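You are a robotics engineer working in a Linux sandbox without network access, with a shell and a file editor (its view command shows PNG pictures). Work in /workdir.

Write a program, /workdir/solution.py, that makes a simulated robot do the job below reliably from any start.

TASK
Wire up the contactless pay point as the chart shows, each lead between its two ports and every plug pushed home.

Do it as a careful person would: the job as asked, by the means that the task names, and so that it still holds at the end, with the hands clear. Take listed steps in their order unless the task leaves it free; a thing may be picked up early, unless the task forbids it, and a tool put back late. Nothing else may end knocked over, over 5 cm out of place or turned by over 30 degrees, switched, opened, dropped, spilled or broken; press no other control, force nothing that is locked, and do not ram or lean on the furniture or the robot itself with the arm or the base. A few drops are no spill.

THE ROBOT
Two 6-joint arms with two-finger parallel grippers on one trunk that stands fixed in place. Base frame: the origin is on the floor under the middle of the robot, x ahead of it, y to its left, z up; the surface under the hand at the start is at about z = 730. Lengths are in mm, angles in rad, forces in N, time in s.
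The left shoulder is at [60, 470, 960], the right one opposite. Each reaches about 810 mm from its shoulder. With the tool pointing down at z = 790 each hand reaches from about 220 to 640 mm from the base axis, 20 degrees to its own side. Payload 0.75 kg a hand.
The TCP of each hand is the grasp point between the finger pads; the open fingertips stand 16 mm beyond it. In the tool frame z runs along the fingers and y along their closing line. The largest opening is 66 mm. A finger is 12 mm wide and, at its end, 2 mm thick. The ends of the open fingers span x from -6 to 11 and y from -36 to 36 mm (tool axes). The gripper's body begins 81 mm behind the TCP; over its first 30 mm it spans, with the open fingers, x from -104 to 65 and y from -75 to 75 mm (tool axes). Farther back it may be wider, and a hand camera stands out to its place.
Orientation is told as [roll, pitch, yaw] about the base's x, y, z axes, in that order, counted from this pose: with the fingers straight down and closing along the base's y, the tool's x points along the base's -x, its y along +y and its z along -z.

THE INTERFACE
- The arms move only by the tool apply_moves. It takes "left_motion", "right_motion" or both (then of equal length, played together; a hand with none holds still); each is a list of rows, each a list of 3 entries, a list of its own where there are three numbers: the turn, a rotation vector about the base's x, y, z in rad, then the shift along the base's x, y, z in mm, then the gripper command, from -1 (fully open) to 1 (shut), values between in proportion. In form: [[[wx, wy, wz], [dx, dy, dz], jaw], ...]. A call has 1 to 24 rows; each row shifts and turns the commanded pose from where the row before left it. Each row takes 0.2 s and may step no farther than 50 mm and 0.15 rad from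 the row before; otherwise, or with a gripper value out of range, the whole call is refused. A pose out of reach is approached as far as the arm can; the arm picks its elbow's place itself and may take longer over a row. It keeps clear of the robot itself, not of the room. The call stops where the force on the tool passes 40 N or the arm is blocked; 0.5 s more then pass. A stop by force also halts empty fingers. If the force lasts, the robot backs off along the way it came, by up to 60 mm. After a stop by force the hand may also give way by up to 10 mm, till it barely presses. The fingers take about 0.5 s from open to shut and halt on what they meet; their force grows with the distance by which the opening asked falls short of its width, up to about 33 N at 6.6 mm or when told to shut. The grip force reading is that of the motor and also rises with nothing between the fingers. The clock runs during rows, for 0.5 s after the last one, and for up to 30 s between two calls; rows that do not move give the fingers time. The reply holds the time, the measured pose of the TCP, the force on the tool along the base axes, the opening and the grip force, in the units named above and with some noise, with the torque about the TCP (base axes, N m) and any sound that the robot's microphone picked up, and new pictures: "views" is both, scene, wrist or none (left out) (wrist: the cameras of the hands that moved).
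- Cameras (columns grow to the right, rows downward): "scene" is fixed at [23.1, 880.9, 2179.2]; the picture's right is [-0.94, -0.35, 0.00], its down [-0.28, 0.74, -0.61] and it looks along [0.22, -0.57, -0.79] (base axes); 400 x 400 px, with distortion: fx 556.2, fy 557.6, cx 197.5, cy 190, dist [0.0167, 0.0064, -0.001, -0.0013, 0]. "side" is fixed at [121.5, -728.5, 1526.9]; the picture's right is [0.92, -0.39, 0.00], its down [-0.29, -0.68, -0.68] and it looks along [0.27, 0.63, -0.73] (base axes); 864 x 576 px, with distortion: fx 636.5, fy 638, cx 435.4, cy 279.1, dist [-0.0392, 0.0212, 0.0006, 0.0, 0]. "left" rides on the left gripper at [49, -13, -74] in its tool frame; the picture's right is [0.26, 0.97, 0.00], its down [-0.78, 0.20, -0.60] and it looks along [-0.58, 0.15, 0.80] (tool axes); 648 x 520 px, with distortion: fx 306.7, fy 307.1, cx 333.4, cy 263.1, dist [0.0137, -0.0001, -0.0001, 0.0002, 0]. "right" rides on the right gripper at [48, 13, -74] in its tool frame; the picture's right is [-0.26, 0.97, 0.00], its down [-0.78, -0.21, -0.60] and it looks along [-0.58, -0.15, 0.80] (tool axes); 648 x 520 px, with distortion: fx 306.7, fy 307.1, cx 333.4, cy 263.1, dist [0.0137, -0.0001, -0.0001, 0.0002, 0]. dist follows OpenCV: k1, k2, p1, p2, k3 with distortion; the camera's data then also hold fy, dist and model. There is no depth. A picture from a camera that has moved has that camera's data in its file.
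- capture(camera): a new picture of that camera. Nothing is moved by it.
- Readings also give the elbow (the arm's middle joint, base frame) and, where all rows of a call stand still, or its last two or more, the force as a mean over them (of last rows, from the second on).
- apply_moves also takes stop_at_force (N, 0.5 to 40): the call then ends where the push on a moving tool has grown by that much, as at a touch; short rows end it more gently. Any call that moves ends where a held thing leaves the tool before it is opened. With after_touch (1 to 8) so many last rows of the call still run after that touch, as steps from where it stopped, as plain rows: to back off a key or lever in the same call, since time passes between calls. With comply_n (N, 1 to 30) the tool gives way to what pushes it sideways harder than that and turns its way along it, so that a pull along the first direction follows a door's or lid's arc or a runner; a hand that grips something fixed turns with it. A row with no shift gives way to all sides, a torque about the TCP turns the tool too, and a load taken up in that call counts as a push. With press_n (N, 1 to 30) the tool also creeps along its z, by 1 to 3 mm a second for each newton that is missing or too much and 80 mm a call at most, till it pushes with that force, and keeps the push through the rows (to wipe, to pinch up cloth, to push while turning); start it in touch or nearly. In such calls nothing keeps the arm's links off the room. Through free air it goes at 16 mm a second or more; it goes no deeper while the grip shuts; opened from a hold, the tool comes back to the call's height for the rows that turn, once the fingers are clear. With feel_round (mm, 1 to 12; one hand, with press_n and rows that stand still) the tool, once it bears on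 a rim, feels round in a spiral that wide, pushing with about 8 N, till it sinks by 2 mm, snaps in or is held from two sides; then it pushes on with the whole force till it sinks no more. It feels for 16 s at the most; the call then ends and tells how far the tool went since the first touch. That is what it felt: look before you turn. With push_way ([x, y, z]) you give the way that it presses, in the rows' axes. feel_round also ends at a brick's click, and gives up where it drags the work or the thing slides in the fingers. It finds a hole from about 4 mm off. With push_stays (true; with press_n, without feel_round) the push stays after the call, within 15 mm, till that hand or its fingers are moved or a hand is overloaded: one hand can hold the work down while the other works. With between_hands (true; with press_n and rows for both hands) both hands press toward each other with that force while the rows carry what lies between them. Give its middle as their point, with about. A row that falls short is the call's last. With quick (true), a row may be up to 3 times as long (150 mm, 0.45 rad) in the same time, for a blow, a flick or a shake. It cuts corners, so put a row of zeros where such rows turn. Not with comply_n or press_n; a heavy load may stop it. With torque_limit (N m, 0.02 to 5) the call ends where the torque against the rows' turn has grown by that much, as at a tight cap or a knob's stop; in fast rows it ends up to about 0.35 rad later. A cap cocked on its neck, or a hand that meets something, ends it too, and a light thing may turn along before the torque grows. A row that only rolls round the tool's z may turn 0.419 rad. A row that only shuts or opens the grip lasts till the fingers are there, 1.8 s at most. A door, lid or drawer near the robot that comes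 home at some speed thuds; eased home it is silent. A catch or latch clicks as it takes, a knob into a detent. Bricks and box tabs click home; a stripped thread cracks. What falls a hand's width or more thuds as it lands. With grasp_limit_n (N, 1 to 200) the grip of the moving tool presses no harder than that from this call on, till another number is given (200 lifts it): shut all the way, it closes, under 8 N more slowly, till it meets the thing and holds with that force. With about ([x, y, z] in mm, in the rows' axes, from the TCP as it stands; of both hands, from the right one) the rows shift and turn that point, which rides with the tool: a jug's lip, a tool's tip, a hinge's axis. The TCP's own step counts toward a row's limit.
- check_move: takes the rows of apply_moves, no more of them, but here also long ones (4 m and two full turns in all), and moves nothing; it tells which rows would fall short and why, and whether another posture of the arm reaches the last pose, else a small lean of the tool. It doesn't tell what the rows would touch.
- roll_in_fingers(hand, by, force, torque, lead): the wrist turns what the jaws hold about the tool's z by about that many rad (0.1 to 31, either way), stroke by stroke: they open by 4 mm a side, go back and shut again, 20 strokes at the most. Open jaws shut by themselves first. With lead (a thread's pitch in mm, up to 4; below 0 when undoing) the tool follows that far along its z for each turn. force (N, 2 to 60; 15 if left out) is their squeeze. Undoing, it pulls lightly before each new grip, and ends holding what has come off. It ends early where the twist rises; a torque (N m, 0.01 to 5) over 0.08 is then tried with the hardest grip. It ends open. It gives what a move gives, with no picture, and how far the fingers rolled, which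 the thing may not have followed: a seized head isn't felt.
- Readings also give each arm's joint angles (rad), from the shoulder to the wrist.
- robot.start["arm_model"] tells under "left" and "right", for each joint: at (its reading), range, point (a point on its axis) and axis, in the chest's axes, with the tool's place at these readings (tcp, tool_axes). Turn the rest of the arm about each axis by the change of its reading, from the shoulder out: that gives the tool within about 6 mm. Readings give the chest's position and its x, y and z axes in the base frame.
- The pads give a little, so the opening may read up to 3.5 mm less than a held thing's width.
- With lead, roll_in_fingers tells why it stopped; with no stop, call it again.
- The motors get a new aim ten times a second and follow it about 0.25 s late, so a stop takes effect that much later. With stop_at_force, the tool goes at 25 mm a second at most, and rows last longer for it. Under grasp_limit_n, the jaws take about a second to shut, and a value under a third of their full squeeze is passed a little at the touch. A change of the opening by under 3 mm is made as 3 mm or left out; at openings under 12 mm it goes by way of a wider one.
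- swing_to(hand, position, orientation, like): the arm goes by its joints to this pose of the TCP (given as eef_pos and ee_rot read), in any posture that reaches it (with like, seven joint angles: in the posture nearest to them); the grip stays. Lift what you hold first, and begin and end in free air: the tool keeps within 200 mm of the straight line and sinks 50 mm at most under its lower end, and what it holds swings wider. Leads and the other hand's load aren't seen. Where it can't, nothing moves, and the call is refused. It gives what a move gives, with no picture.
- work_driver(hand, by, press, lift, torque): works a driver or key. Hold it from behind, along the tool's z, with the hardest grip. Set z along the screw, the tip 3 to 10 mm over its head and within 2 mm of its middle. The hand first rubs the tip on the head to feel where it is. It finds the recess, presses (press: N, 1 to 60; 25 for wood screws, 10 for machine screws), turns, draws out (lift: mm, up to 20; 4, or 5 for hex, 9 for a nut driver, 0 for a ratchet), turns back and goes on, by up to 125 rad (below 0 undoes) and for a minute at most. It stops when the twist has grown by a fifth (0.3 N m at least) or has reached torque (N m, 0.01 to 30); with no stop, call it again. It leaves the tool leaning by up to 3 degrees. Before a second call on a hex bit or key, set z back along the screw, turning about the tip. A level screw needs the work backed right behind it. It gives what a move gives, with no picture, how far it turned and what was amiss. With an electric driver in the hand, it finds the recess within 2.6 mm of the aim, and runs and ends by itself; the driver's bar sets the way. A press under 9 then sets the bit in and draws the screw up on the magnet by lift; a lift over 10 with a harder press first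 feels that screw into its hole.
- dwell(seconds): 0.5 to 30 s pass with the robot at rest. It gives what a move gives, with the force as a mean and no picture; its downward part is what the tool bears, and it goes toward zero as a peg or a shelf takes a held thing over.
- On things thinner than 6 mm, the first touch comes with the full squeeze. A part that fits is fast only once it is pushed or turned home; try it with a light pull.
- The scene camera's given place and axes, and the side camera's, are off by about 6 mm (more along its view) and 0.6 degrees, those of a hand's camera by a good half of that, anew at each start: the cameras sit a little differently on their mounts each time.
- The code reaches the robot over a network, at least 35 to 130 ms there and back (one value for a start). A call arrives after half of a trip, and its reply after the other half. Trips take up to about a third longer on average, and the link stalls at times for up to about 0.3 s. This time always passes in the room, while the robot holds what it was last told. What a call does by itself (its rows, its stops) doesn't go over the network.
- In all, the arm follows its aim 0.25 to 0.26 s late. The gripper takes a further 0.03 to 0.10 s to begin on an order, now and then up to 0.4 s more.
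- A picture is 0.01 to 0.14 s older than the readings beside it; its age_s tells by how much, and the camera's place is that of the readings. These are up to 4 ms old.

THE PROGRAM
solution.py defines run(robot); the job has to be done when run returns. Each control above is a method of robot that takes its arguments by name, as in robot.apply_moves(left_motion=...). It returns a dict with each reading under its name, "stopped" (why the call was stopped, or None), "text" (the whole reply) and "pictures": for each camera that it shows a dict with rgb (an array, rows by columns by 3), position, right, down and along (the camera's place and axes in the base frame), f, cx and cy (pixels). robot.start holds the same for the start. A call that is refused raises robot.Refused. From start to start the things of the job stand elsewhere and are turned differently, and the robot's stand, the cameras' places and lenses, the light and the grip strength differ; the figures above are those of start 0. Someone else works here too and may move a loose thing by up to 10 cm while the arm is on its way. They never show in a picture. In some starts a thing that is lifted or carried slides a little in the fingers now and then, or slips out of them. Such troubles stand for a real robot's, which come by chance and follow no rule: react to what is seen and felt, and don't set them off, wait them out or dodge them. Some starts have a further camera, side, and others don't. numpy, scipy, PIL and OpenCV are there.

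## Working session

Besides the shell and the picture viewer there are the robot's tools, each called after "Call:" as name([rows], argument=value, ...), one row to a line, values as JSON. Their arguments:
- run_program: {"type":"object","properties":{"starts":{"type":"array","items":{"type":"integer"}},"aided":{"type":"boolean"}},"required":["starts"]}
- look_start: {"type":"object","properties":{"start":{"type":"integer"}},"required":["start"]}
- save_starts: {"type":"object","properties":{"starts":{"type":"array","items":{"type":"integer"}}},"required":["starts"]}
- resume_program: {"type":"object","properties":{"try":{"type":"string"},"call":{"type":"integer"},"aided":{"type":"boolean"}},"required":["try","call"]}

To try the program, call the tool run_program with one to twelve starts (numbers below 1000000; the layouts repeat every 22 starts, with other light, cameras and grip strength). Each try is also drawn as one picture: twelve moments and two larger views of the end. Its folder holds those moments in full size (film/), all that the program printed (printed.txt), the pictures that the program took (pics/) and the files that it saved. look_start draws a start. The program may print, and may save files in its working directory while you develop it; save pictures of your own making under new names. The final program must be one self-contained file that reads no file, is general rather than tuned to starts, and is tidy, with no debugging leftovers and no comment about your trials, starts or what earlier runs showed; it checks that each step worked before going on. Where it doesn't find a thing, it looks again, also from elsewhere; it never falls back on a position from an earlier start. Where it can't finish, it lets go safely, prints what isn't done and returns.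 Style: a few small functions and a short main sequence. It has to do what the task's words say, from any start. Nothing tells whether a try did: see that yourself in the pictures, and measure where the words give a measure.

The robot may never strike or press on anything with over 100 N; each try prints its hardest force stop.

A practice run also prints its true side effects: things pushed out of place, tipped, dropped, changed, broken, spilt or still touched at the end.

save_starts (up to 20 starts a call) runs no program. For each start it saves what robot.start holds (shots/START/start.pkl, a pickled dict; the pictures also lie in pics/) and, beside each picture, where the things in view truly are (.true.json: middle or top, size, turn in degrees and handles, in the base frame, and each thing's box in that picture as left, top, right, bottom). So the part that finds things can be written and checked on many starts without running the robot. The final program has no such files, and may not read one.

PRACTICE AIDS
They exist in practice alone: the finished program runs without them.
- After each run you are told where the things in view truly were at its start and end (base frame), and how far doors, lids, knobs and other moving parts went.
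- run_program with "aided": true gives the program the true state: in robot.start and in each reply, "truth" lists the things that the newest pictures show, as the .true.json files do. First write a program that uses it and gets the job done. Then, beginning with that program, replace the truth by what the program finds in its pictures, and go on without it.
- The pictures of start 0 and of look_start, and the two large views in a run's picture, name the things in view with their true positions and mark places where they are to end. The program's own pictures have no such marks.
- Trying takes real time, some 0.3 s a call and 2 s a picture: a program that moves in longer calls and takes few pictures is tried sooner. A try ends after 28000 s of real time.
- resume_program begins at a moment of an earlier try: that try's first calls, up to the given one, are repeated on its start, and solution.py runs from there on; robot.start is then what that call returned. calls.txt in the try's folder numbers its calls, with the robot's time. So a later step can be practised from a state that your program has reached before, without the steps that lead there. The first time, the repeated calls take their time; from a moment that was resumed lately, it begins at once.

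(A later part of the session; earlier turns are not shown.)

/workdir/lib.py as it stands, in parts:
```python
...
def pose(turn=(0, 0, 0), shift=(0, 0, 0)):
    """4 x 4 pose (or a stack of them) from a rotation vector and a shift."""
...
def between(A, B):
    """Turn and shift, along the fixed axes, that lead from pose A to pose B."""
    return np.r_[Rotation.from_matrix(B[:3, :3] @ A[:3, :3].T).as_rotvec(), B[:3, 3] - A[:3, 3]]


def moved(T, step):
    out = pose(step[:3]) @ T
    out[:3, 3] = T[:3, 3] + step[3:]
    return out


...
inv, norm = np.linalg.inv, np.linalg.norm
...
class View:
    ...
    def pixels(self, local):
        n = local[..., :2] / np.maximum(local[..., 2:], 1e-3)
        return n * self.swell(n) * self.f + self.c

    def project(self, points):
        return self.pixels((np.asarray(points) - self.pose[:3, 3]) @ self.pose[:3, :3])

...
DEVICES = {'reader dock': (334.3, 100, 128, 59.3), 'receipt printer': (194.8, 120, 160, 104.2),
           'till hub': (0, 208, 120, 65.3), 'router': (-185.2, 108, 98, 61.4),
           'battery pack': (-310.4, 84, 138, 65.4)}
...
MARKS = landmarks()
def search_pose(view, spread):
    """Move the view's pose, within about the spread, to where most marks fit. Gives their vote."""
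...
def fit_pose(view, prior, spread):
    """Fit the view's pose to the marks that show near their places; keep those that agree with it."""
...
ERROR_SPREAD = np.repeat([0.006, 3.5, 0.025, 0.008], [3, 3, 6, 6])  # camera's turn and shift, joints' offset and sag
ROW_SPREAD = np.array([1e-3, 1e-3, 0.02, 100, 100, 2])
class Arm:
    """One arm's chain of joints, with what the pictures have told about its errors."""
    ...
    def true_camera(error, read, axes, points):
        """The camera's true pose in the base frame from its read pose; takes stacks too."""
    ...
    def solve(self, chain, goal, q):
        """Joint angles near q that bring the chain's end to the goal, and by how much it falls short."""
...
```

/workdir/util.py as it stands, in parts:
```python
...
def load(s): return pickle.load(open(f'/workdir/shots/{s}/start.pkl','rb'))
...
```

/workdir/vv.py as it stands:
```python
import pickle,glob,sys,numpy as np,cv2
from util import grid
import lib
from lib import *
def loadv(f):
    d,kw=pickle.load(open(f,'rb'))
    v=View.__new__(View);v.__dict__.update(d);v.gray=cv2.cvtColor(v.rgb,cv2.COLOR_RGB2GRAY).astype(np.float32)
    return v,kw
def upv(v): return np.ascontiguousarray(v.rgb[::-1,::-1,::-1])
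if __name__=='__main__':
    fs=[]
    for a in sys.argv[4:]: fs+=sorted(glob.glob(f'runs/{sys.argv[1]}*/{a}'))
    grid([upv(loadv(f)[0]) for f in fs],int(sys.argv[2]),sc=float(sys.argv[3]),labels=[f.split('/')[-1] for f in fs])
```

Call:
run_program(starts=[0,1,2,3,4,5,6,7,8,9,10], aided=true)

```text
start 0: the program ran to its end; ended at 45 s after 40 calls; force stops 0; side effects: none; picture: runs/009_start0/film.png
truly, at the start (base frame, mm): green lead middle [362.0, 215.0, 732.0]; green plug middle [491.0, 208.0, 734.0], turned -120.0 degrees; green plug middle [435.0, 107.0, 735.0], turned -120.0 degrees; grey lead middle [316.0, 12.0, 732.0]; grey plug middle [445.0, 28.0, 735.0], turned -109.0 degrees; grey plug middle [408.0, -81.0, 735.0], turned -109.0 degrees; yellow lead middle [324.0, -211.0, 733.0]; yellow plug middle [428.0, -131.0, 736.0], turned -79.0 degrees; yellow plug middle [451.0, -244.0, 736.0], turned -79.0 degrees; red lead middle [317.0, -386.0, 733.0]; red plug middle [444.0, -354.0, 736.0], turned -102.0 degrees; red plug middle [419.0, -468.0, 736.0], turned -102.0 degrees
truly, at the end (base frame, mm): green lead middle [362.0, 215.0, 732.0]; green plug middle [491.0, 208.0, 734.0], turned -120.0 degrees; green plug middle [435.0, 107.0, 735.0], turned -120.0 degrees; grey lead middle [316.0, 12.0, 732.0]; grey plug middle [445.0, 28.0, 735.0], turned -109.0 degrees; grey plug middle [408.0, -81.0, 735.0], turned -109.0 degrees; yellow lead middle [324.0, -211.0, 733.0]; yellow plug middle [428.0, -131.0, 736.0], turned -79.0 degrees; yellow plug middle [451.0, -244.0, 736.0], turned -79.0 degrees; red lead middle [317.0, -386.0, 733.0]; red plug middle [444.0, -354.0, 736.0], turned -102.0 degrees; red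 plug middle [419.0, -468.0, 736.0], turned -102.0 degrees; column middle [405.0, -585.0, 743.0], turned -90.0 degrees; bell foot middle [490.0, -625.0, 738.0], turned -90.0 degrees; sea disc middle [400.0, -665.0, 736.0], turned -90.0 degrees

start 1: the program ran to its end; ended at 45 s after 40 calls; force stops 0; side effects: none; picture: runs/009_start1/film.png
truly, at the start (base frame, mm): green lead middle [311.0, 129.0, 732.0]; green plug middle [424.0, 191.0, 734.0], turned -88.0 degrees; green plug middle [429.0, 75.0, 735.0], turned -88.0 degrees; grey lead middle [257.0, -81.0, 732.0]; grey plug middle [357.0, 4.0, 735.0], turned -76.0 degrees; grey plug middle [385.0, -109.0, 735.0], turned -76.0 degrees; yellow lead middle [350.0, -120.0, 734.0]; yellow plug middle [482.0, -116.0, 736.0], turned -115.0 degrees; yellow plug middle [434.0, -222.0, 736.0], turned -115.0 degrees; red lead middle [325.0, -402.0, 733.0]; red plug middle [389.0, -288.0, 736.0], turned -55.0 degrees; red plug middle [455.0, -384.0, 736.0], turned -55.0 degrees
truly, at the end (base frame, mm): green lead middle [311.0, 129.0, 732.0]; green plug middle [424.0, 191.0, 734.0], turned -88.0 degrees; green plug middle [429.0, 75.0, 735.0], turned -88.0 degrees; grey lead middle [257.0, -81.0, 732.0]; grey plug middle [357.0, 4.0, 735.0], turned -76.0 degrees; grey plug middle [385.0, -109.0, 735.0], turned -76.0 degrees; yellow lead middle [350.0, -120.0, 734.0]; yellow plug middle [482.0, -116.0, 736.0], turned -115.0 degrees; yellow plug middle [434.0, -222.0, 736.0], turned -115.0 degrees; red lead middle [325.0, -402.0, 733.0]; red plug middle [389.0, -288.0, 736.0], turned -55.0 degrees; red plug middle [455.0, -384.0, 736.0], turned -55.0 degrees; column middle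 [405.0, -535.0, 743.0], turned -90.0 degrees; bell foot middle [490.0, -575.0, 738.0], turned -90.0 degrees; sea disc middle [400.0, -615.0, 736.0], turned -90.0 degrees; boat hull middle [310.0, -672.0, 743.0], turned -90.0 degrees

start 2: the program ran to its end; ended at 46 s after 40 calls; force stops 0; side effects: none; picture: runs/009_start2/film.png
truly, at the start (base frame, mm): green lead middle [313.0, 405.0, 732.0]; green plug middle [438.0, 435.0, 734.0], turned -103.0 degrees; green plug middle [413.0, 322.0, 735.0], turned -103.0 degrees; grey lead middle [285.0, -7.0, 733.0]; grey plug middle [384.0, 78.0, 735.0], turned -76.0 degrees; grey plug middle [412.0, -34.0, 735.0], turned -76.0 degrees; yellow lead middle [361.0, -36.0, 733.0]; yellow plug middle [484.0, 12.0, 736.0], turned -95.0 degrees; yellow plug middle [474.0, -104.0, 736.0], turned -95.0 degrees; red lead middle [329.0, -266.0, 733.0]; red plug middle [445.0, -208.0, 736.0], turned -90.0 degrees; red plug middle [446.0, -324.0, 736.0], turned -90.0 degrees; column middle [405.0, -435.0, 743.0], turned -90.0 degrees
truly, at the end (base frame, mm): green lead middle [313.0, 405.0, 732.0]; green plug middle [438.0, 435.0, 734.0], turned -103.0 degrees; green plug middle [413.0, 322.0, 735.0], turned -103.0 degrees; grey lead middle [285.0, -7.0, 733.0]; grey plug middle [384.0, 78.0, 735.0], turned -76.0 degrees; grey plug middle [412.0, -34.0, 735.0], turned -76.0 degrees; yellow lead middle [361.0, -36.0, 733.0]; yellow plug middle [484.0, 12.0, 736.0], turned -95.0 degrees; yellow plug middle [474.0, -104.0, 736.0], turned -95.0 degrees; red lead middle [329.0, -266.0, 733.0]; red plug middle [445.0, -208.0, 736.0], turned -90.0 degrees; red plug middle [446.0, -324.0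, 736.0], turned -90.0 degrees; column middle [405.0, -435.0, 743.0], turned -90.0 degrees; sea disc middle [400.0, -515.0, 736.0], turned -90.0 degrees; bell foot middle [490.0, -475.0, 738.0], turned -90.0 degrees; boat hull middle [310.0, -572.0, 743.0], turned -90.0 degrees

start 3: the program ran to its end; ended at 45 s after 40 calls; force stops 0; side effects: none; picture: runs/009_start3/film.png
truly, at the start (base frame, mm): green lead middle [365.0, 186.0, 732.0]; green plug middle [462.0, 271.0, 734.0], turned -75.0 degrees; green plug middle [492.0, 159.0, 735.0], turned -75.0 degrees; grey lead middle [325.0, 25.0, 732.0]; grey plug middle [455.0, 44.0, 735.0], turned -108.0 degrees; grey plug middle [418.0, -66.0, 735.0], turned -108.0 degrees; yellow lead middle [318.0, -204.0, 733.0]; yellow plug middle [442.0, -158.0, 736.0], turned -96.0 degrees; yellow plug middle [430.0, -273.0, 736.0], turned -96.0 degrees; red lead middle [289.0, -384.0, 733.0]; red plug middle [405.0, -325.0, 736.0], turned -89.0 degrees; red plug middle [406.0, -441.0, 736.0], turned -89.0 degrees; column middle [405.0, -585.0, 743.0], turned -90.0 degrees; bell foot middle [490.0, -625.0, 738.0], turned -90.0 degrees; sea disc middle [400.0, -665.0, 736.0], turned -90.0 degrees
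truly, at the end (base frame, mm): green lead middle [365.0, 186.0, 732.0]; green plug middle [462.0, 271.0, 734.0], turned -75.0 degrees; green plug middle [492.0, 159.0, 735.0], turned -75.0 degrees; grey lead middle [325.0, 25.0, 732.0]; grey plug middle [455.0, 44.0, 735.0], turned -108.0 degrees; grey plug middle [418.0, -66.0, 735.0], turned -108.0 degrees; yellow lead middle [318.0, -204.0, 733.0]; yellow plug middle [442.0, -158.0, 736.0], turned -96.0 degrees; yellow plug middle [430.0, -273.0, 736.0], turned -96.0 degrees; red lead middle [289.0, -384.0, 733.0]; red plug middle [405.0, -325.0, 736.0], turned -89.0 degrees; red plug middle [406.0, -441.0, 736.0], turned -89.0 degrees; column middle [405.0, -585.0, 743.0], turned -90.0 degrees; bell foot middle [490.0, -625.0, 738.0], turned -90.0 degrees; sea disc middle [400.0, -665.0, 736.0], turned -90.0 degrees

start 4: the program ran to its end; ended at 45 s after 40 calls; force stops 0; side effects: none; picture: runs/009_start4/film.png
truly, at the start (base frame, mm): green lead middle [266.0, 55.0, 732.0]; green plug middle [352.0, 153.0, 734.0], turned -68.0 degrees; green plug middle [395.0, 45.0, 735.0], turned -68.0 degrees; grey lead middle [306.0, 8.0, 734.0]; grey plug middle [405.0, 93.0, 735.0], turned -76.0 degrees; grey plug middle [433.0, -19.0, 735.0], turned -75.0 degrees; yellow lead middle [299.0, -138.0, 733.0]; yellow plug middle [429.0, -120.0, 736.0], turned -108.0 degrees; yellow plug middle [394.0, -230.0, 736.0], turned -108.0 degrees; red lead middle [276.0, -265.0, 734.0]; red plug middle [370.0, -178.0, 736.0], turned -76.0 degrees; red plug middle [411.0, -301.0, 736.0], turned -83.0 degrees; column middle [405.0, -585.0, 743.0], turned -90.0 degrees
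truly, at the end (base frame, mm): green lead middle [266.0, 55.0, 732.0]; green plug middle [352.0, 153.0, 734.0], turned -68.0 degrees; green plug middle [395.0, 45.0, 735.0], turned -68.0 degrees; grey lead middle [306.0, 8.0, 734.0]; grey plug middle [405.0, 93.0, 735.0], turned -76.0 degrees; grey plug middle [433.0, -19.0, 735.0], turned -75.0 degrees; yellow lead middle [299.0, -138.0, 733.0]; yellow plug middle [429.0, -120.0, 736.0], turned -108.0 degrees; yellow plug middle [394.0, -230.0, 736.0], turned -108.0 degrees; red lead middle [276.0, -265.0, 734.0]; red plug middle [370.0, -178.0, 736.0], turned -76.0 degrees; red plug middle [411.0, -301.0, 736.0], turned -83.0 degrees; column middle [405.0, -585.0, 743.0], turned -90.0 degrees; bell foot middle [490.0, -625.0, 738.0], turned -90.0 degrees; sea disc middle [400.0, -665.0, 736.0], turned -90.0 degrees

start 5: the program ran to its end; ended at 48 s after 40 calls; force stops 0; side effects: none; picture: runs/009_start5/film.png
truly, at the start (base frame, mm): green lead middle [290.0, 242.0, 732.0]; green plug middle [344.0, 360.0, 734.0], turned -52.0 degrees; green plug middle [417.0, 269.0, 735.0], turned -51.0 degrees; grey lead middle [265.0, 98.0, 732.0]; grey plug middle [387.0, 156.0, 735.0], turned -89.0 degrees; grey plug middle [377.0, 42.0, 735.0], turned -93.0 degrees; yellow lead middle [269.0, -46.0, 733.0]; yellow plug middle [396.0, -8.0, 736.0], turned -99.0 degrees; yellow plug middle [377.0, -122.0, 736.0], turned -99.0 degrees; red lead middle [263.0, -341.0, 733.0]; red plug middle [354.0, -247.0, 736.0], turned -70.0 degrees; red plug middle [393.0, -356.0, 736.0], turned -70.0 degrees
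truly, at the end (base frame, mm): green lead middle [290.0, 242.0, 732.0]; green plug middle [344.0, 360.0, 734.0], turned -52.0 degrees; green plug middle [417.0, 269.0, 735.0], turned -51.0 degrees; grey lead middle [265.0, 98.0, 732.0]; grey plug middle [387.0, 156.0, 735.0], turned -89.0 degrees; grey plug middle [377.0, 42.0, 735.0], turned -93.0 degrees; yellow lead middle [269.0, -46.0, 733.0]; yellow plug middle [396.0, -8.0, 736.0], turned -99.0 degrees; yellow plug middle [377.0, -122.0, 736.0], turned -99.0 degrees; red lead middle [263.0, -341.0, 733.0]; red plug middle [354.0, -247.0, 736.0], turned -70.0 degrees; red plug middle [393.0, -356.0, 736.0], turned -70.0 degrees; column middle [355.0, -485.0, 743.0], turned -90.0 degrees; bell foot middle [440.0, -525.0, 738.0], turned -90.0 degrees; sea disc middle [350.0, -565.0, 736.0], turned -90.0 degrees; boat hull middle [260.0, -622.0, 743.0], turned -90.0 degrees

start 6: the program ran to its end; ended at 45 s after 40 calls; force stops 0; side effects: none; picture: runs/009_start6/film.png
truly, at the start (base frame, mm): green lead middle [317.0, 379.0, 732.0]; green plug middle [446.0, 384.0, 734.0], turned -114.0 degrees; green plug middle [399.0, 278.0, 735.0], turned -114.0 degrees; grey lead middle [323.0, 178.0, 732.0]; grey plug middle [446.0, 220.0, 735.0], turned -98.0 degrees; grey plug middle [431.0, 105.0, 735.0], turned -98.0 degrees; yellow lead middle [282.0, 87.0, 734.0]; yellow plug middle [396.0, 153.0, 736.0], turned -86.0 degrees; yellow plug middle [404.0, 37.0, 736.0], turned -85.0 degrees; red lead middle [350.0, -252.0, 733.0]; red plug middle [465.0, -189.0, 736.0], turned -88.0 degrees; red plug middle [469.0, -305.0, 736.0], turned -88.0 degrees; column middle [405.0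, -435.0, 743.0], turned -90.0 degrees
truly, at the end (base frame, mm): green lead middle [317.0, 379.0, 732.0]; green plug middle [446.0, 384.0, 734.0], turned -114.0 degrees; green plug middle [399.0, 278.0, 735.0], turned -114.0 degrees; grey lead middle [323.0, 178.0, 732.0]; grey plug middle [446.0, 220.0, 735.0], turned -98.0 degrees; grey plug middle [431.0, 105.0, 735.0], turned -98.0 degrees; yellow lead middle [282.0, 87.0, 734.0]; yellow plug middle [396.0, 153.0, 736.0], turned -86.0 degrees; yellow plug middle [404.0, 37.0, 736.0], turned -85.0 degrees; red lead middle [350.0, -252.0, 733.0]; red plug middle [465.0, -189.0, 736.0], turned -88.0 degrees; red plug middle [469.0, -305.0, 736.0], turned -88.0 degrees; column middle [405.0, -435.0, 743.0], turned -90.0 degrees; sea disc middle [400.0, -515.0, 736.0], turned -90.0 degrees; bell foot middle [490.0, -475.0, 738.0], turned -90.0 degrees; boat hull middle [310.0, -572.0, 743.0], turned -90.0 degrees

start 7: the program ran to its end; ended at 48 s after 40 calls; force stops 0; side effects: none; picture: runs/009_start7/film.png
truly, at the start (base frame, mm): green lead middle [299.0, 365.0, 732.0]; green plug middle [416.0, 420.0, 734.0], turned -92.0 degrees; green plug middle [413.0, 304.0, 735.0], turned -92.0 degrees; grey lead middle [295.0, -19.0, 732.0]; grey plug middle [375.0, 87.0, 735.0], turned -62.0 degrees; grey plug middle [424.0, -18.0, 735.0], turned -67.0 degrees; yellow lead middle [294.0, -33.0, 734.0]; yellow plug middle [403.0, 40.0, 736.0], turned -81.0 degrees; yellow plug middle [421.0, -75.0, 736.0], turned -83.0 degrees; red lead middle [304.0, -317.0, 733.0]; red plug middle [371.0, -205.0, 736.0], turned -57.0 degrees; red plug middle [434.0, -302.0, 736.0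], turned -57.0 degrees; wiring chart middle [742.0, 40.0, 903.0], turned -92.0 degrees
truly, at the end (base frame, mm): green lead middle [299.0, 365.0, 732.0]; green plug middle [416.0, 420.0, 734.0], turned -92.0 degrees; green plug middle [413.0, 304.0, 735.0], turned -92.0 degrees; grey lead middle [295.0, -19.0, 732.0]; grey plug middle [375.0, 87.0, 735.0], turned -62.0 degrees; grey plug middle [424.0, -18.0, 735.0], turned -67.0 degrees; yellow lead middle [294.0, -33.0, 734.0]; yellow plug middle [403.0, 40.0, 736.0], turned -81.0 degrees; yellow plug middle [421.0, -75.0, 736.0], turned -83.0 degrees; red lead middle [304.0, -317.0, 733.0]; red plug middle [371.0, -205.0, 736.0], turned -57.0 degrees; red plug middle [434.0, -302.0, 736.0], turned -57.0 degrees; column middle [355.0, -435.0, 743.0], turned -90.0 degrees; bell foot middle [440.0, -475.0, 738.0], turned -90.0 degrees; sea disc middle [350.0, -515.0, 736.0], turned -90.0 degrees; boat hull middle [260.0, -572.0, 743.0], turned -90.0 degrees

start 8: the program ran to its end; ended at 44 s after 40 calls; force stops 0; side effects: none; picture: runs/009_start8/film.png
truly, at the start (base frame, mm): green lead middle [270.0, 146.0, 732.0]; green plug middle [357.0, 242.0, 734.0], turned -69.0 degrees; green plug middle [400.0, 134.0, 735.0], turned -69.0 degrees; grey lead middle [255.0, 19.0, 736.0]; grey plug middle [314.0, 139.0, 735.0], turned -51.0 degrees; grey plug middle [379.0, 44.0, 735.0], turned -51.0 degrees; yellow lead middle [273.0, -54.0, 733.0]; yellow plug middle [404.0, -38.0, 736.0], turned -109.0 degrees; yellow plug middle [366.0, -149.0, 737.0], turned -108.0 degrees; red lead middle [323.0, -185.0, 733.0]; red plug middle [442.0, -132.0, 736.0], turned -93.0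 degrees; red plug middle [438.0, -248.0, 736.0], turned -92.0 degrees; column middle [355.0, -485.0, 743.0], turned -90.0 degrees; bell foot middle [440.0, -525.0, 738.0], turned -90.0 degrees; wiring chart middle [752.0, -22.0, 903.0], turned -94.0 degrees
truly, at the end (base frame, mm): green lead middle [270.0, 146.0, 732.0]; green plug middle [357.0, 242.0, 734.0], turned -69.0 degrees; green plug middle [400.0, 134.0, 735.0], turned -69.0 degrees; grey lead middle [255.0, 19.0, 736.0]; grey plug middle [314.0, 139.0, 735.0], turned -51.0 degrees; grey plug middle [379.0, 44.0, 735.0], turned -51.0 degrees; yellow lead middle [273.0, -54.0, 733.0]; yellow plug middle [404.0, -38.0, 736.0], turned -109.0 degrees; yellow plug middle [366.0, -149.0, 737.0], turned -108.0 degrees; red lead middle [323.0, -185.0, 733.0]; red plug middle [442.0, -132.0, 736.0], turned -93.0 degrees; red plug middle [438.0, -248.0, 736.0], turned -92.0 degrees; column middle [355.0, -485.0, 743.0], turned -90.0 degrees; bell foot middle [440.0, -525.0, 738.0], turned -90.0 degrees; sea disc middle [350.0, -565.0, 736.0], turned -90.0 degrees; boat hull middle [260.0, -622.0, 743.0], turned -90.0 degrees

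start 9: the program ran to its end; ended at 46 s after 40 calls; force stops 0; side effects: none; picture: runs/009_start9/film.png
truly, at the start (base frame, mm): green lead middle [303.0, 236.0, 732.0]; green plug middle [416.0, 300.0, 734.0], turned -87.0 degrees; green plug middle [423.0, 184.0, 735.0], turned -87.0 degrees; grey lead middle [361.0, -30.0, 732.0]; grey plug middle [429.0, 83.0, 735.0], turned -58.0 degrees; grey plug middle [489.0, -16.0, 735.0], turned -56.0 degrees; yellow lead middle [340.0, -136.0, 734.0]; yellow plug middle [464.0, -87.0, 737.0], turned -85.0 degrees; yellow plug middle [454.0, -184.0, 736.0], turned -88.0 degrees; red lead middle [322.0, -275.0, 733.0]; red plug middle [453.0, -263.0, 736.0], turned -110.0 degrees; red plug middle [410.0, -370.0, 736.0], turned -112.0 degrees
truly, at the end (base frame, mm): green lead middle [303.0, 236.0, 732.0]; green plug middle [416.0, 300.0, 734.0], turned -87.0 degrees; green plug middle [423.0, 184.0, 735.0], turned -87.0 degrees; grey lead middle [361.0, -30.0, 732.0]; grey plug middle [429.0, 83.0, 735.0], turned -58.0 degrees; grey plug middle [489.0, -16.0, 735.0], turned -56.0 degrees; yellow lead middle [340.0, -136.0, 734.0]; yellow plug middle [464.0, -87.0, 737.0], turned -85.0 degrees; yellow plug middle [454.0, -184.0, 736.0], turned -88.0 degrees; red lead middle [322.0, -275.0, 733.0]; red plug middle [453.0, -263.0, 736.0], turned -110.0 degrees; red plug middle [410.0, -370.0, 736.0], turned -112.0 degrees; column middle [405.0, -535.0, 743.0], turned -90.0 degrees; bell foot middle [490.0, -575.0, 738.0], turned -90.0 degrees; sea disc middle [400.0, -615.0, 736.0], turned -90.0 degrees; boat hull middle [310.0, -672.0, 743.0], turned -90.0 degrees

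start 10: the program ran to its end; ended at 45 s after 40 calls; force stops 0; side effects: none; picture: runs/009_start10/film.png
truly, at the start (base frame, mm): green lead middle [315.0, 104.0, 732.0]; green plug middle [401.0, 200.0, 734.0], turned -69.0 degrees; green plug middle [445.0, 92.0, 735.0], turned -69.0 degrees; grey lead middle [266.0, -71.0, 733.0]; grey plug middle [375.0, 0.0, 735.0], turned -85.0 degrees; grey plug middle [387.0, -117.0, 735.0], turned -82.0 degrees; yellow lead middle [366.0, -135.0, 733.0]; yellow plug middle [475.0, -60.0, 736.0], turned -82.0 degrees; yellow plug middle [492.0, -175.0, 736.0], turned -82.0 degrees; red lead middle [331.0, -329.0, 733.0]; red plug middle [454.0, -283.0, 736.0], turned -96.0 degrees; red plug middle [442.0, -399.0, 736.0], turned -96.0 degrees; column middle [405.0, -535.0, 743.0], turned -90.0 degrees; bell foot middle [490.0, -575.0, 738.0], turned -90.0 degrees
truly, at the end (base frame, mm): green lead middle [315.0, 104.0, 732.0]; green plug middle [401.0, 200.0, 734.0], turned -69.0 degrees; green plug middle [445.0, 92.0, 735.0], turned -69.0 degrees; grey lead middle [266.0, -71.0, 733.0]; grey plug middle [375.0, 0.0, 735.0], turned -85.0 degrees; grey plug middle [387.0, -117.0, 735.0], turned -82.0 degrees; yellow lead middle [366.0, -135.0, 733.0]; yellow plug middle [475.0, -60.0, 736.0], turned -82.0 degrees; yellow plug middle [492.0, -175.0, 736.0], turned -82.0 degrees; red lead middle [331.0, -329.0, 733.0]; red plug middle [454.0, -283.0, 736.0], turned -96.0 degrees; red plug middle [442.0, -399.0, 736.0], turned -96.0 degrees; column middle [405.0, -535.0, 743.0], turned -90.0 degrees; bell foot middle [490.0, -575.0, 738.0], turned -90.0 degrees; sea disc middle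 [400.0, -615.0, 736.0], turned -90.0 degrees; boat hull middle [310.0, -672.0, 743.0], turned -90.0 degrees
```

```bash
cd /workdir; for s in 0 1 2 3 4 5 6 7 8 9 10; do echo -n "$s "; cut -c1-90 runs/009_start$s/dev.txt | tr '\n' ' ' | sed 's/, /,/g'; echo; done; python vv.py 009_start8 6 0.4 'v*'
```

```text
0 row [-0.0,0.01,-0.01,537.68,-108.57,727.55] 79.04 left [31,6,11,5,4,12,3,8,14] [1.82,1.1,3.85] [-0.23,0.05,0.01] [2.01,2.19,3. [0.23,0.48,0.34,0.19,0.51,0.33,0.25,0.27,0.19] right [38,23,17,7,5,13,11,17,24] [1.21,-0.65,-2.99] [-0.11,0.18,-0.05] [2.38, [0.21,0.34,0.28,0.3,0.4,0.29,0.25,0.31,0.37] 
1 row [0.0,0.0,0.01,540.51,-50.05,731.38] 88.57 left [31,8,13,3,4,11,4,10,15] [-5.13,-2.44,3.35] [0.03,0.0,-0.06] [-3.27,-1.9 [0.22,0.16,0.34,0.16,0.36,0.27,0.18,0.24,0.21] right [35,21,20,6,5,12,11,13,23] [-6.14,0.16,-6.65] [-0.28,-0.19,-0.0] [-6.47,[0.19,0.28,0.3,0.62,0.35,0.16,0.15,0.2,0.23] 
2 row [-0.0,0.0,0.0,534.1,47.44,729.81] 87.81 left [33,24,17,3,4,11,5,11,20] [-0.14,-4.42,0.01] [0.34,-0.15,-0.25] [-0.11,- [0.21,0.25,0.31,0.39,0.26,0.25,0.23,0.21,0.22] right [27,12,16,7,5,10,5,11,17] [-1.87,5.01,0.09] [-0.27,-0.01,0.13] [-2.03,4 [0.21,0.26,0.29,0.45,0.34,0.17,0.15,0.16,0.22] 
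3 row [-0.0,0.01,0.01,531.83,-99.83,733.94] 77.94 left [22,10,7,3,4,11,1,4,10] [0.44,-2.42,-4.26] [0.05,0.19,-0.04] [1.44,1.19,[0.3,0.79,1.47,2.38,1.01,0.35,19.26,0.69,0.63] right [37,21,17,6,5,11,10,17,22] [-1.68,-1.24,0.9] [0.44,-0.06,-0.19] [-1.8,1 [0.27,1.05,0.45,0.85,0.79,0.34,0.56,0.37,0.24] 
4 row [0.0,0.0,0.01,540.22,-99.47,730.81] 82.38 left [11,7,10,4,4,11,0,5,12] [-0.44,-1.21,-2.28] [-0.17,0.03,-0.3] [3.32,-0.8 [2.01,0.3,0.35,0.28,0.43,0.23,0.28,0.32] right [36,21,17,7,5,13,11,17,24] [2.06,0.05,-3.59] [-0.46,0.12,-0.12] [2.57,- [0.2,0.3,0.24,0.31,0.33,0.24,0.16,0.22,0.25] 
5 row [0.0,0.0,0.01,488.85,0.87,731.84] 72.39 left [31,17,20,3,4,11,4,9,21] [4.24,-4.28,-2.26] [-0.19,0.04,-0.1] [5.55,-2.8 [0.29,0.19,0.26,0.18,0.28,0.22,0.16,0.31,0.21] right [33,12,19,6,5,11,5,11,24] [-0.33,-0.03,4.05] [0.01,-0.0,0.03] [-0.85,0. [0.22,0.25,0.29,0.29,0.25,0.21,0.19,0.16,0.2] 
6 row [0.0,0.0,0.01,537.97,49.22,729.94] 88.93 left [32,24,18,3,4,11,9,11,22] [2.06,0.37,2.59] [-0.28,-0.02,-0.37] [3.0,0.98 [0.19,0.22,0.31,0.28,0.29,0.21,0.2,0.24,0.2] right [28,13,15,6,5,12,5,11,16] [-0.22,-0.37,-0.69] [-0.38,-0.02,0.04] [0.25, [0.2,0.17,0.26,0.26,0.32,0.23,0.24,0.12,0.2] 
7 row [0.0,0.0,0.0,489.26,47.53,731.79] 91.24 left [32,22,20,4,4,16,8,12,25] [1.13,0.81,-2.96] [0.33,0.04,-0.02] [1.49,3.11 [0.26,0.35,0.48,0.78,0.78,0.37,0.55,0.35,0.24] right [30,15,13,7,5,11,5,11,16] [1.08,-0.72,-5.3] [-0.17,-0.32,-0.27] [0.97,- [0.28,0.22,0.32,0.39,0.28,0.47,1.16,0.24,0.28] 
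8 row [0.0,0.01,0.0,480.64,-3.8,729.96] 79.67 left [30,14,19,3,4,11,4,11,22] [1.25,-4.03,-1.1] [0.11,0.12,-0.02] [1.82,-1.3 [0.26,0.35,0.28,0.14,0.3,0.26,0.26,0.2,0.23] right [33,15,19,7,5,12,5,11,24] [0.53,-0.11,-0.36] [-0.26,0.35,0.07] [0.6,0.6 [0.23,0.24,0.32,0.32,0.3,0.17,0.17,0.15,0.19] 
9 row [0.0,0.01,0.0,540.47,-54.47,728.72] 66.4 left [33,9,16,4,4,12,4,11,18] [4.85,2.41,0.19] [0.16,0.1,-0.02] [4.45,3.35,0 [0.22,0.18,0.24,0.16,0.32,0.22,0.24,0.24,0.23] right [36,21,19,7,5,11,10,11,23] [-0.51,-3.82,-3.72] [-0.12,-0.1,-0.29] [0.49,[0.2,0.26,0.31,0.2,0.28,0.25,0.19,0.15,0.23] 
10 row [0.0,0.01,0.0,539.51,-55.06,729.68] 67.04 left [30,11,18,3,4,11,4,10,18] [3.48,-3.85,9.65] [-0.31,-0.11,-0.04] [3.19,-3 [0.23,0.18,0.24,0.18,0.35,0.27,0.29,0.15,0.18] right [38,20,21,6,5,11,11,14,23] [-1.24,-0.91,1.67] [0.1,0.05,-0.15] [0.02,0. [0.17,0.21,0.34,0.31,0.36,0.19,0.25,0.16,0.21] 
```

View /workdir/tmp/m1.png

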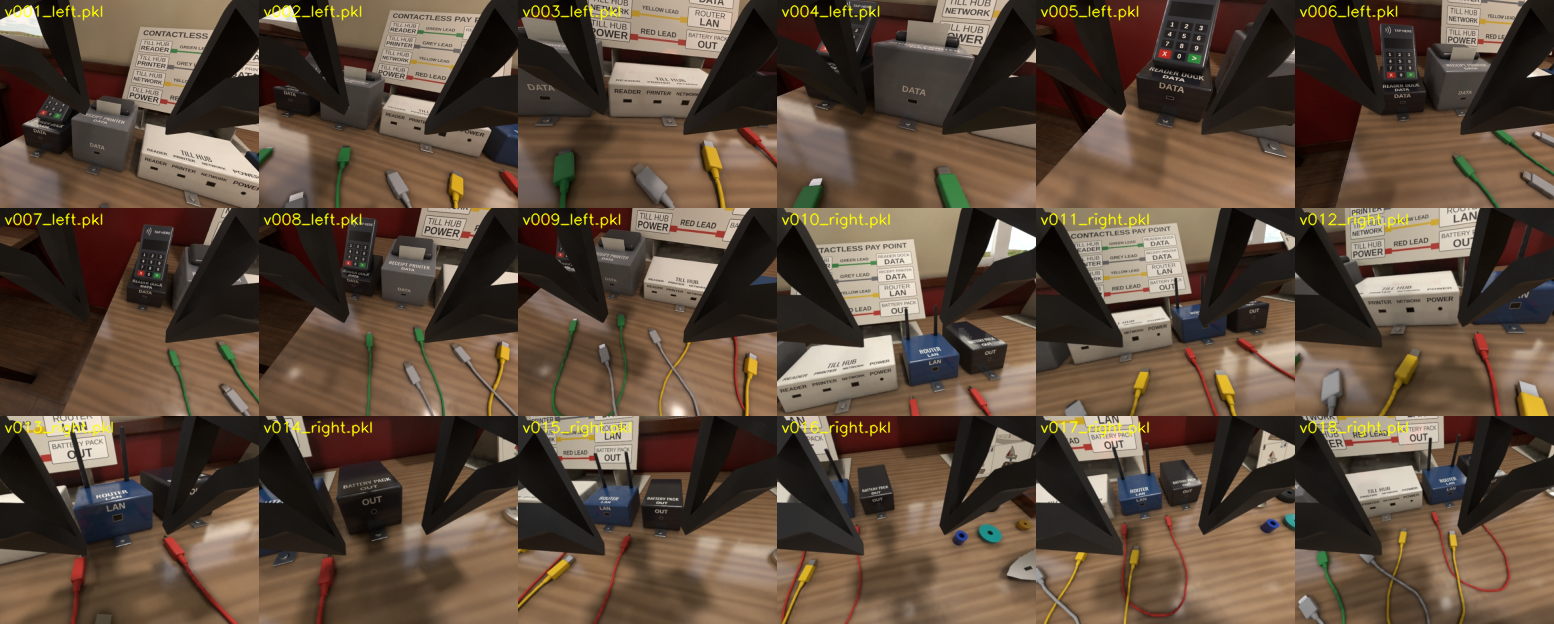

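```bash
cd /workdir; cat src/*.py > lib.py; cat > t9.py <<'E'
from vv import *
np.set_printoptions(linewidth=200,suppress=True,precision=2)
for s in(3,7,4):
  for f in sorted(glob.glob(f'runs/009_start{s}/v*'))[:18 if s!=4 else 2]:
    v,kw=loadv(f);P=v.pose;n0=len(v.points)
    sp=np.repeat([0.03,10],3)
    vote=search_pose(v,sp);fit_pose(v,P,sp)
    r=(v.project(v.points)-v.spots) if len(v.points) else np.zeros(1)
    own=v.pose;v.pose=P
    d=(v.project(v.points)-v.spots) if len(v.points) else np.zeros((1,2))
    print(s,f[-12:-4],n0,len(v.points),round(vote,1),'own',np.sqrt(np.mean(r**2)).round(2),'model off',d.mean(0),between(P,own)*[57,57,57,1,1,1])
E
python t9.py
```

```text
3 001_left 22 22 12.2 own 0.18 model off [-0.18 -0.08] [ 0.06 -0.47  0.03 -1.99 -0.32 -1.75]
3 002_left 10 10 6.4 own 0.13 model off [0.4  0.65] [ 0.45 -0.74  0.03 -0.95 -0.87 -2.13]
3 003_left 7 7 3.9 own 0.2 model off [1.19 1.63] [ 0.35 -0.46  0.3   1.11 -1.2  -0.88]
3 004_left 3 4 2.4 own 0.09 model off [-2.55 -2.16] [ 0.01 -0.2  -0.81 -1.63  0.65 -1.19]
3 005_left 4 4 2.9 own 0.2 model off [-0.49 -1.22] [ 0.16  0.88 -0.54 -1.85  0.46  3.24]
3 006_left 11 11 6.1 own 0.2 model off [-0.26  0.06] [ 0.17 -0.44  0.02 -1.16 -0.65 -1.25]
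3 007_left 1 1 0.1 own 0.01 model off [-24.06 -12.74] [ -0.91   0.63  -1.56  -3.94 -13.31  -1.6 ]
3 008_left 4 4 2.4 own 0.1 model off [-0.93  0.24] [ 0.06  0.07 -0.2  -1.89 -0.73  2.61]
3 009_left 10 10 5.3 own 0.16 model off [ 0.85 -0.1 ] [-0.02  0.37  0.1   1.33  0.47  1.31]
3 10_right 37 37 13.0 own 0.15 model off [-0.   -0.26] [-0.05 -0.23 -0.11 -0.61  0.84 -1.39]
3 11_right 21 21 7.7 own 0.22 model off [0.47 1.04] [-0.38 -0.19  0.16  0.82 -0.03 -0.73]
3 12_right 17 17 6.4 own 0.23 model off [-0.19  0.34] [-0.45 -0.54 -0.34 -0.89  1.7  -1.24]
3 13_right 6 6 2.5 own 0.07 model off [ 0.15 -1.15] [ 0.17 -0.21  0.59 -1.57 -1.62 -0.78]
3 14_right 5 5 2.2 own 0.1 model off [-0.48 -0.72] [-0.61  0.   -0.3  -3.63  1.62  1.09]
3 15_right 11 11 3.3 own 0.11 model off [0.14 0.24] [-0.43 -0.75 -0.27 -3.11  1.94 -1.33]
3 16_right 10 10 2.7 own 0.08 model off [0.71 0.21] [ 0.16 -0.44  0.48 -2.15 -1.97 -1.07]
3 17_right 17 17 5.8 own 0.16 model off [-0.39  0.17] [-0.32 -0.18 -0.15 -0.7   1.53 -0.68]
3 18_right 22 22 7.4 own 0.16 model off [-0.06 -0.17] [ 0.06 -1.13  0.1  -4.09 -0.75 -5.12]
7 001_left 32 32 19.6 own 0.23 model off [-0.07 -0.14] [ 0.04 -0.48  0.03 -1.38 -0.33 -2.01]
7 002_left 22 22 11.6 own 0.28 model off [-0.18  0.12] [ 0.04 -0.33  0.08 -0.68 -0.65 -1.25]
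7 003_left 20 20 11.3 own 0.32 model off [0.28 0.31] [ 0.06 -0.82  0.07 -0.91 -0.2  -2.51]
7 004_left 4 4 2.6 own 0.06 model off [-0.56 -0.92] [-0.16 -0.39 -0.21 -0.88  0.45 -1.35]
7 005_left 4 4 3.0 own 0.18 model off [ 0.78 -0.68] [ 0.04  0.58 -0.5  -0.85  1.44  1.85]
7 006_left 16 16 9.3 own 0.19 model off [-0.31  0.02] [ 0.02 -0.44 -0.07 -0.47 -0.29 -1.81]
7 007_left 8 8 4.1 own 0.23 model off [-0.52  0.45] [ 0.07 -0.12  0.02  0.61 -0.73 -0.7 ]
7 008_left 12 12 6.4 own 0.2 model off [ 0.37 -0.05] [ 0.24 -0.21  0.06 -0.85 -0.79 -1.02]
7 009_left 25 25 14.8 own 0.19 model off [ 0.05 -0.11] [-0.04 -0.95  0.06 -3.5  -0.02 -4.14]
7 10_right 30 30 17.9 own 0.21 model off [-0.01  0.03] [-0.08 -0.4  -0.07 -1.71  0.51 -1.13]
7 11_right 15 15 8.5 own 0.13 model off [0.08 0.12] [-0.08 -0.22 -0.06 -0.2   0.56 -0.9 ]
7 12_right 13 13 7.2 own 0.22 model off [-0.24  0.04] [-0.22  0.04 -0.26  0.4   1.19  0.08]
7 13_right 7 7 3.5 own 0.08 model off [ 0.02 -0.45] [ 0.32  0.16  0.49 -0.58 -1.72  0.55]
7 14_right 5 5 3.2 own 0.1 model off [ 0.14 -0.09] [-0.01  0.24 -0.5  -1.02  1.58  1.34]
7 15_right 11 11 5.8 own 0.1 model off [-0.11  0.41] [-0.03 -0.45 -0.31 -1.14  1.44 -1.54]
7 16_right 5 5 2.9 own 0.05 model off [ 1.19 -1.1 ] [ 0.02  0.03 -0.07 -2.64  1.16  1.29]
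7 17_right 11 11 5.4 own 0.08 model off [-0.19 -0.23] [ 0.1  -0.37 -0.04 -1.36 -0.35 -1.91]
7 18_right 16 16 8.7 own 0.18 model off [-0.07  0.17] [-0.08 -0.36 -0.17 -0.43  0.95 -2.07]
4 001_left 11 21 12.1 own 0.18 model off [-0.34  0.17] [-0.09 -0.63 -0.03 -2.12  0.37 -2.48]
4 002_left 7 7 6.0 own 0.09 model off [ 0.3  -0.11] [-0.   -0.94  0.11 -2.59 -0.15 -3.91]
```

```bash
cd /workdir; for s in 0 1 2 3 4 5 6 7 8 9 10; do python - <<E
import json,glob
print($s,[json.load(open(f)).get('age_s') for f in sorted(glob.glob('runs/009_start$s/pics/*t.json'))][2:14])
E
done; sed -n 1,14p runs/009_start3/calls.txt
```

```text
0 [0.033, 0.026, 0.013, 0.038, 0.015, 0.021, 0.043, 0.02, 0.029, 0.031, 0.045, 0.034]
1 [0.037, 0.039, 0.048, 0.046, 0.046, 0.025, 0.023, 0.042, 0.048, 0.037, 0.03, 0.036]
2 [0.031, 0.03, 0.044, 0.045, 0.036, 0.031, 0.018, 0.02, 0.017, 0.042, 0.04, 0.031]
3 [0.105, 0.117, 0.122, 0.122, 0.133, 0.104, 0.101, 0.105, 0.116, 0.121, 0.126, 0.12]
4 [0.032, 0.03, 0.023, 0.029, 0.043, 0.037, 0.026, 0.043, 0.029, 0.029, 0.039, 0.026]
5 [0.042, 0.042, 0.055, 0.036, 0.047, 0.034, 0.034, 0.045, 0.028, 0.048, 0.046, 0.023]
6 [0.035, 0.027, 0.04, 0.03, 0.036, 0.039, 0.022, 0.039, 0.042, 0.046, 0.046, 0.019]
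7 [0.111, 0.11, 0.112, 0.108, 0.117, 0.119, 0.101, 0.104, 0.126, 0.101, 0.104, 0.126]
8 [0.034, 0.036, 0.021, 0.035, 0.039, 0.027, 0.019, 0.026, 0.021, 0.034, 0.035, 0.033]
9 [0.021, 0.017, 0.026, 0.038, 0.034, 0.017, 0.045, 0.028, 0.016, 0.042, 0.028, 0.013]
10 [0.038, 0.026, 0.031, 0.044, 0.019, 0.035, 0.044, 0.033, 0.031, 0.029, 0.028, 0.047]
1 2.4 s apply_moves
2 3.6 s apply_moves
3 5.5 s apply_moves
4 5.6 s capture
5 9.0 s apply_moves
6 9.1 s capture
7 10.8 s apply_moves
8 10.9 s capture
9 13.0 s apply_moves
10 13.0 s capture
11 14.7 s apply_moves
12 14.7 s capture
13 16.4 s apply_moves
14 16.5 s capture
```

```bash
cd /workdir; cat > t10.py <<'E'
from vv import *
import scipy.sparse as sp
np.set_printoptions(linewidth=200,suppress=True,precision=2)
C=np.array([m.centre for m in MARKS]);vs=[]
for s in range(11):
  for f in sorted(glob.glob(f'runs/009_start{s}/v*')):
    v,kw=loadv(f);v.rgb=v.gray=None
    if len(v.points)>=9: v.id=np.array([norm(C-p,axis=1).argmin() for p in v.points]);v.s=s;vs.append(v)
print(len(vs))
n=len(C)
def res(x):
    D=x[:3*n].reshape(n,3);out=[D.ravel()/0.8]
    for v,st in zip(vs,x[3*n:].reshape(-1,6)):
        T=moved(v.pose,st*[.003,.003,.003,1,1,1]);out.append((v.pixels((C[v.id]+D[v.id]-T[:3,3])@T[:3,:3])-v.spots).ravel()/.2)
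    return np.concatenate(out)
m=3*n+sum(2*len(v.id) for v in vs);S=sp.lil_matrix((m,3*n+6*len(vs)));S[range(3*n),range(3*n)]=1;r=3*n
for k,v in enumerate(vs):
    for i in v.id: S[r:r+2,3*i:3*i+3]=1;S[r:r+2,3*n+6*k:3*n+6*k+6]=1;r+=2
x=np.zeros(S.shape[1])
from scipy.optimize._numdiff import approx_derivative,group_columns
g=group_columns(S)
for it in range(5):
    r=res(x);J=approx_derivative(res,x,sparsity=(S,g),abs_step=1e-4).toarray();w=1/np.sqrt(1+(r/1.5)**2);w[:3*n]=1
    x-=np.linalg.solve((J.T*w)@J+1e-6*np.eye(len(x)),J.T@(w*r))
print(np.sqrt(np.mean(res(x)[3*n:]**2))*.2)
cnt=np.bincount(np.concatenate([v.id for v in vs]),minlength=n)
for c,d,k in zip(C,x[:3*n].reshape(n,3),cnt): print(c,d,k)
print(x[3*n:].reshape(-1,6).mean(0)*[.17,.17,.17,1,1,1])
E
python t10.py | paste - - 
```

```text
132	0.06867668333743275
[  0.  334.3  35. ] [0. 0. 0.] 0	[  0.   342.47  51.75] [ 0.12  0.15 -0.22] 32
[  0.   326.13  51.75] [ 0.14  0.14 -0.26] 35	[ 10.9 341.8  59.3] [-0.09  0.17 -0.  ] 33
[ 10.9 326.8  59.3] [ 0.08  0.55 -0.11] 38	[  0.  194.8  35. ] [-0.14 -0.13  0.14] 58
[  0.   202.97  51.75] [ 0.15 -0.29 -0.06] 48	[  0.   186.63  51.75] [ 0.12 -0.3  -0.01] 53
[ 10.9 202.3 104.2] [-0.11 -0.35  0.02] 39	[ 10.9 187.3 104.2] [-0.07  0.01  0.02] 40
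[ 0. 75. 35.] [-0.16 -0.24  0.13] 70	[ 0.   85.   51.75] [ 0.04 -0.1   0.04] 59
[ 0.   65.   51.75] [ 0.05 -0.3   0.06] 66	[10.9  84.75 65.3 ] [ 0.13 -0.29  0.01] 58
[10.9  65.25 65.3 ] [ 0.24  0.08 -0.  ] 65	[ 0. 25. 35.] [-0.19 -0.2   0.13] 71
[ 0.   35.   51.75] [ 0.04 -0.03  0.06] 68	[ 0.   15.   51.75] [ 0.05 -0.2   0.09] 68
[10.9  34.75 65.3 ] [ 0.12 -0.26  0.01] 72	[10.9  15.25 65.3 ] [ 0.19  0.11 -0.01] 69
[  0. -25.  35.] [-0.22 -0.17  0.11] 70	[  0.   -15.    51.75] [ 0.06 -0.01  0.03] 69
[  0.   -35.    51.75] [ 0.04 -0.11 -0.01] 67	[ 10.9  -15.25  65.3 ] [ 0.15 -0.26 -0.01] 70
[ 10.9  -34.75  65.3 ] [ 0.08  0.06 -0.01] 71	[  0. -75.  35.] [-0.27 -0.15  0.15] 60
[  0.   -65.    51.75] [ 0.02 -0.08  0.03] 57	[  0.   -85.    51.75] [ 0.02 -0.18  0.07] 49
[ 10.9  -65.25  65.3 ] [ 0.06 -0.26 -0.04] 57	[ 10.9  -84.75  65.3 ] [0.01 0.17 0.02] 46
[   0.  -185.2   35. ] [-0.19  0.01  0.12] 56	[   0.   -178.95   51.75] [ 0.05  0.19 -0.15] 57
[   0.   -191.45   51.75] [ 0.07  0.15 -0.16] 55	[  10.9 -185.2   61.4] [ 0.07  0.14 -0.12] 52
[   0.  -310.4   35. ] [0. 0. 0.] 0	[   0.   -303.9    51.75] [ 0.16 -0.04 -0.05] 39
[   0.   -316.9    51.75] [ 0.05  0.01 -0.04] 40	[  10.9 -310.4   65.4] [ 0.05  0.18 -0.13] 33
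[ 27.1 218.3 104.2] [-0.22  0.54  0.1 ] 29	[ 27.1 171.3 104.2] [-0.08  0.16  0.07] 35
[27.1  13.75 65.3 ] [-0.23  0.31  0.14] 68	[ 27.1  -13.75  65.3 ] [-0.11  0.67  0.12] 70
[  27.1  -173.45   61.4 ] [-0.04 -0.12 -0.04] 50	[  27.1  -196.95   61.4 ] [-0.04 -0.14 -0.05] 49
[  27.1 -293.9   65.4] [-0.13  0.01 -0.12] 35	[  27.1 -326.9   65.4] [-0.08  0.38 -0.05] 31
[-0.01 -0.3   0.   -0.74  0.03 -1.21]	
```

```bash
cd /workdir; cat > t11.py <<'E'
from vv import *
import scipy.sparse as sp,re,ast
from scipy.optimize._numdiff import approx_derivative,group_columns
np.set_printoptions(linewidth=200,suppress=True,precision=2)
run=sys.argv[1];starts=eval(sys.argv[2])
C=np.array([m.centre for m in MARKS]);n=len(C);G=[];x=[np.zeros(3*n)]
for s in starts:
  txt=open(f'runs/{run}_start{s}/dev.txt').read()
  for side in('left','right'):
    vs=[]
    for f in sorted(glob.glob(f'runs/{run}_start{s}/v*{side}*')):
        v,kw=loadv(f);v.rgb=v.gray=None
        if len(v.points)>=3 and np.abs(v.project(v.points)-v.spots).mean()<1: v.id=np.array([norm(C-p,axis=1).argmin() for p in v.points]);vs.append(v)
    ms=np.array(ast.literal_eval(re.search(side+r' \[.*?\] (\[.*?\])',txt).group(1)))
    if side=='left': x.append(kw['row'][2:]/ROW_SPREAD[2:])
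    x.append(kw['error']/ERROR_SPREAD)
    G.append((vs[0],np.repeat(range(len(vs)),[len(v.id) for v in vs]),np.concatenate([v.id for v in vs]),np.concatenate([v.spots for v in vs]),ms,np.array([v.read for v in vs]),*np.array([v.joints for v in vs]).swapaxes(0,1)))
x=np.concatenate(x)
def res(x,parts=False):
    D=x[:3*n].reshape(n,3);out=[D.ravel()/0.8];px=[]
    for k,(v,wh,id,spots,ms,*post) in enumerate(G):
        p=x[3*n:].reshape(-1,40)[k//2];row=p[:4]*ROW_SPREAD[2:];e=p[4+18*(k%2):22+18*(k%2)]
        T=(inv(pose([0,0,row[0]],row[1:]))@Arm.true_camera(e*ERROR_SPREAD,*post))[wh]
        px.append((v.pixels(((C[id]+D[id]-T[:,:3,3])[:,None]@T[:,:3,:3])[:,0])-spots).ravel())
        out+=[e,(e[3:6]*3.5-ms)/.5,[row[0]/.02,(row[3]-730)/2],px[-1]/.3]
    return px if parts else np.concatenate(out)
S=sp.lil_matrix((len(res(x)),len(x)));S[range(3*n),range(3*n)]=1;r=3*n
for k,g in enumerate(G):
    o=3*n+40*(k//2);m=23+2*len(g[2]);S[r:r+m,o:o+4]=1;S[r:r+m,o+4+18*(k%2):o+22+18*(k%2)]=1
    for j,i in enumerate(g[2]): S[r+23+2*j:r+25+2*j,3*i:3*i+3]=1
    r+=m
g=group_columns(S)
for it in range(6):
    r=res(x);J=approx_derivative(res,x,sparsity=(S,g),abs_step=1e-5).toarray();w=1/np.sqrt(1+(r/2.5)**2)
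    x-=np.linalg.solve((J.T*w)@J+1e-6*np.eye(len(x)),J.T@(w*r))
print([round(float(np.sqrt(np.mean(p**2))),2) for p in res(x,True)])
D=x[:3*n].reshape(n,3);cnt=np.bincount(np.concatenate([g[2] for g in G]),minlength=n)
for dev,(y,w,*_) in DEVICES.items():
    for nm,sel in(('mouth',C[:,2]<40),('front',(C[:,0]<5)&(C[:,2]>40)),('top',abs(C[:,0]-11)<4),('title',C[:,0]>20)):
        sel=sel&(abs(C[:,1]-y)<w/2)&(cnt>0)
        if sel.any(): print(dev[:6],nm,D[sel].mean(0),D[sel].std(0),end=' | ')
    print()
P=x[3*n:].reshape(-1,40);print(P[:,:4]*ROW_SPREAD[2:]*[57,1,1,1]);E=P[:,4:].reshape(-1,18)*ERROR_SPREAD*np.repeat([57,1,57,57],[3,3,6,6]);print(E.mean(0));print(E.std(0))
E
python t11.py 009 '[0,1,2,4,5,6,8,9,10]'
```

```text
[0.22, 0.22, 0.11, 0.17, 0.13, 0.18, 0.81, 0.14, 0.12, 0.13, 0.14, 0.14, 0.17, 0.12, 0.14, 0.14, 0.11, 0.16]
reader front [0.05 0.48 0.17] [0.01 0.02 0.03] | reader top [0.   0.67 0.28] [0.12 0.19 0.08] | 
receip mouth [-0.56  0.21  0.42] [0. 0. 0.] | receip front [-0.14 -0.    0.28] [0.01 0.   0.  ] | receip top [ 0.13 -0.07  0.32] [0.02 0.18 0.01] | receip title [0.1  0.45 0.19] [0.08 0.2  0.05] | 
till h mouth [-0.42 -0.15  0.08] [0.05 0.04 0.06] | till h front [-0.01 -0.1   0.04] [0.03 0.1  0.07] | till h top [ 0.25 -0.07 -0.12] [0.09 0.18 0.06] | till h title [-0.03  0.5  -0.15] [0.04 0.17 0.01] | 
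router mouth [-0.39 -0.23 -0.08] [0. 0. 0.] | router front [ 0.05 -0.1  -0.3 ] [0.01 0.01 0.  ] | router top [ 0.17 -0.11 -0.36] [0. 0. 0.] | router title [ 0.03 -0.4  -0.44] [0.02 0.01 0.  ] | 
batter front [-0.01 -0.29 -0.23] [0.06 0.05 0.02] | batter top [ 0.16 -0.1  -0.48] [0. 0. 0.] | batter title [ 0.02 -0.06 -0.59] [0.01 0.2  0.03] | 
[[  -0.55  539.35 -110.06  727.56]
 [   0.5   541.58  -50.88  730.83]
 [   0.13  535.39   46.08  729.43]
 [   0.49  540.83  -99.98  730.38]
 [   0.48  490.03   -0.12  730.95]
 [   0.24  539.12   48.4   729.2 ]
 [   0.02  482.25   -4.53  728.68]
 [   0.01  541.72  -55.28  728.5 ]
 [   0.06  540.94  -55.82  728.98]]
[-0.1   0.07 -0.08  0.47 -0.2  -0.04  0.09  0.19  0.01 -0.18  0.13  0.28 -0.    0.02  0.   -0.06 -0.15 -0.01]
[0.22 0.19 0.29 2.8  2.12 3.72 0.76 0.38 0.32 2.   1.3  2.44 0.   0.24 0.3  0.32 0.64 0.11]
```

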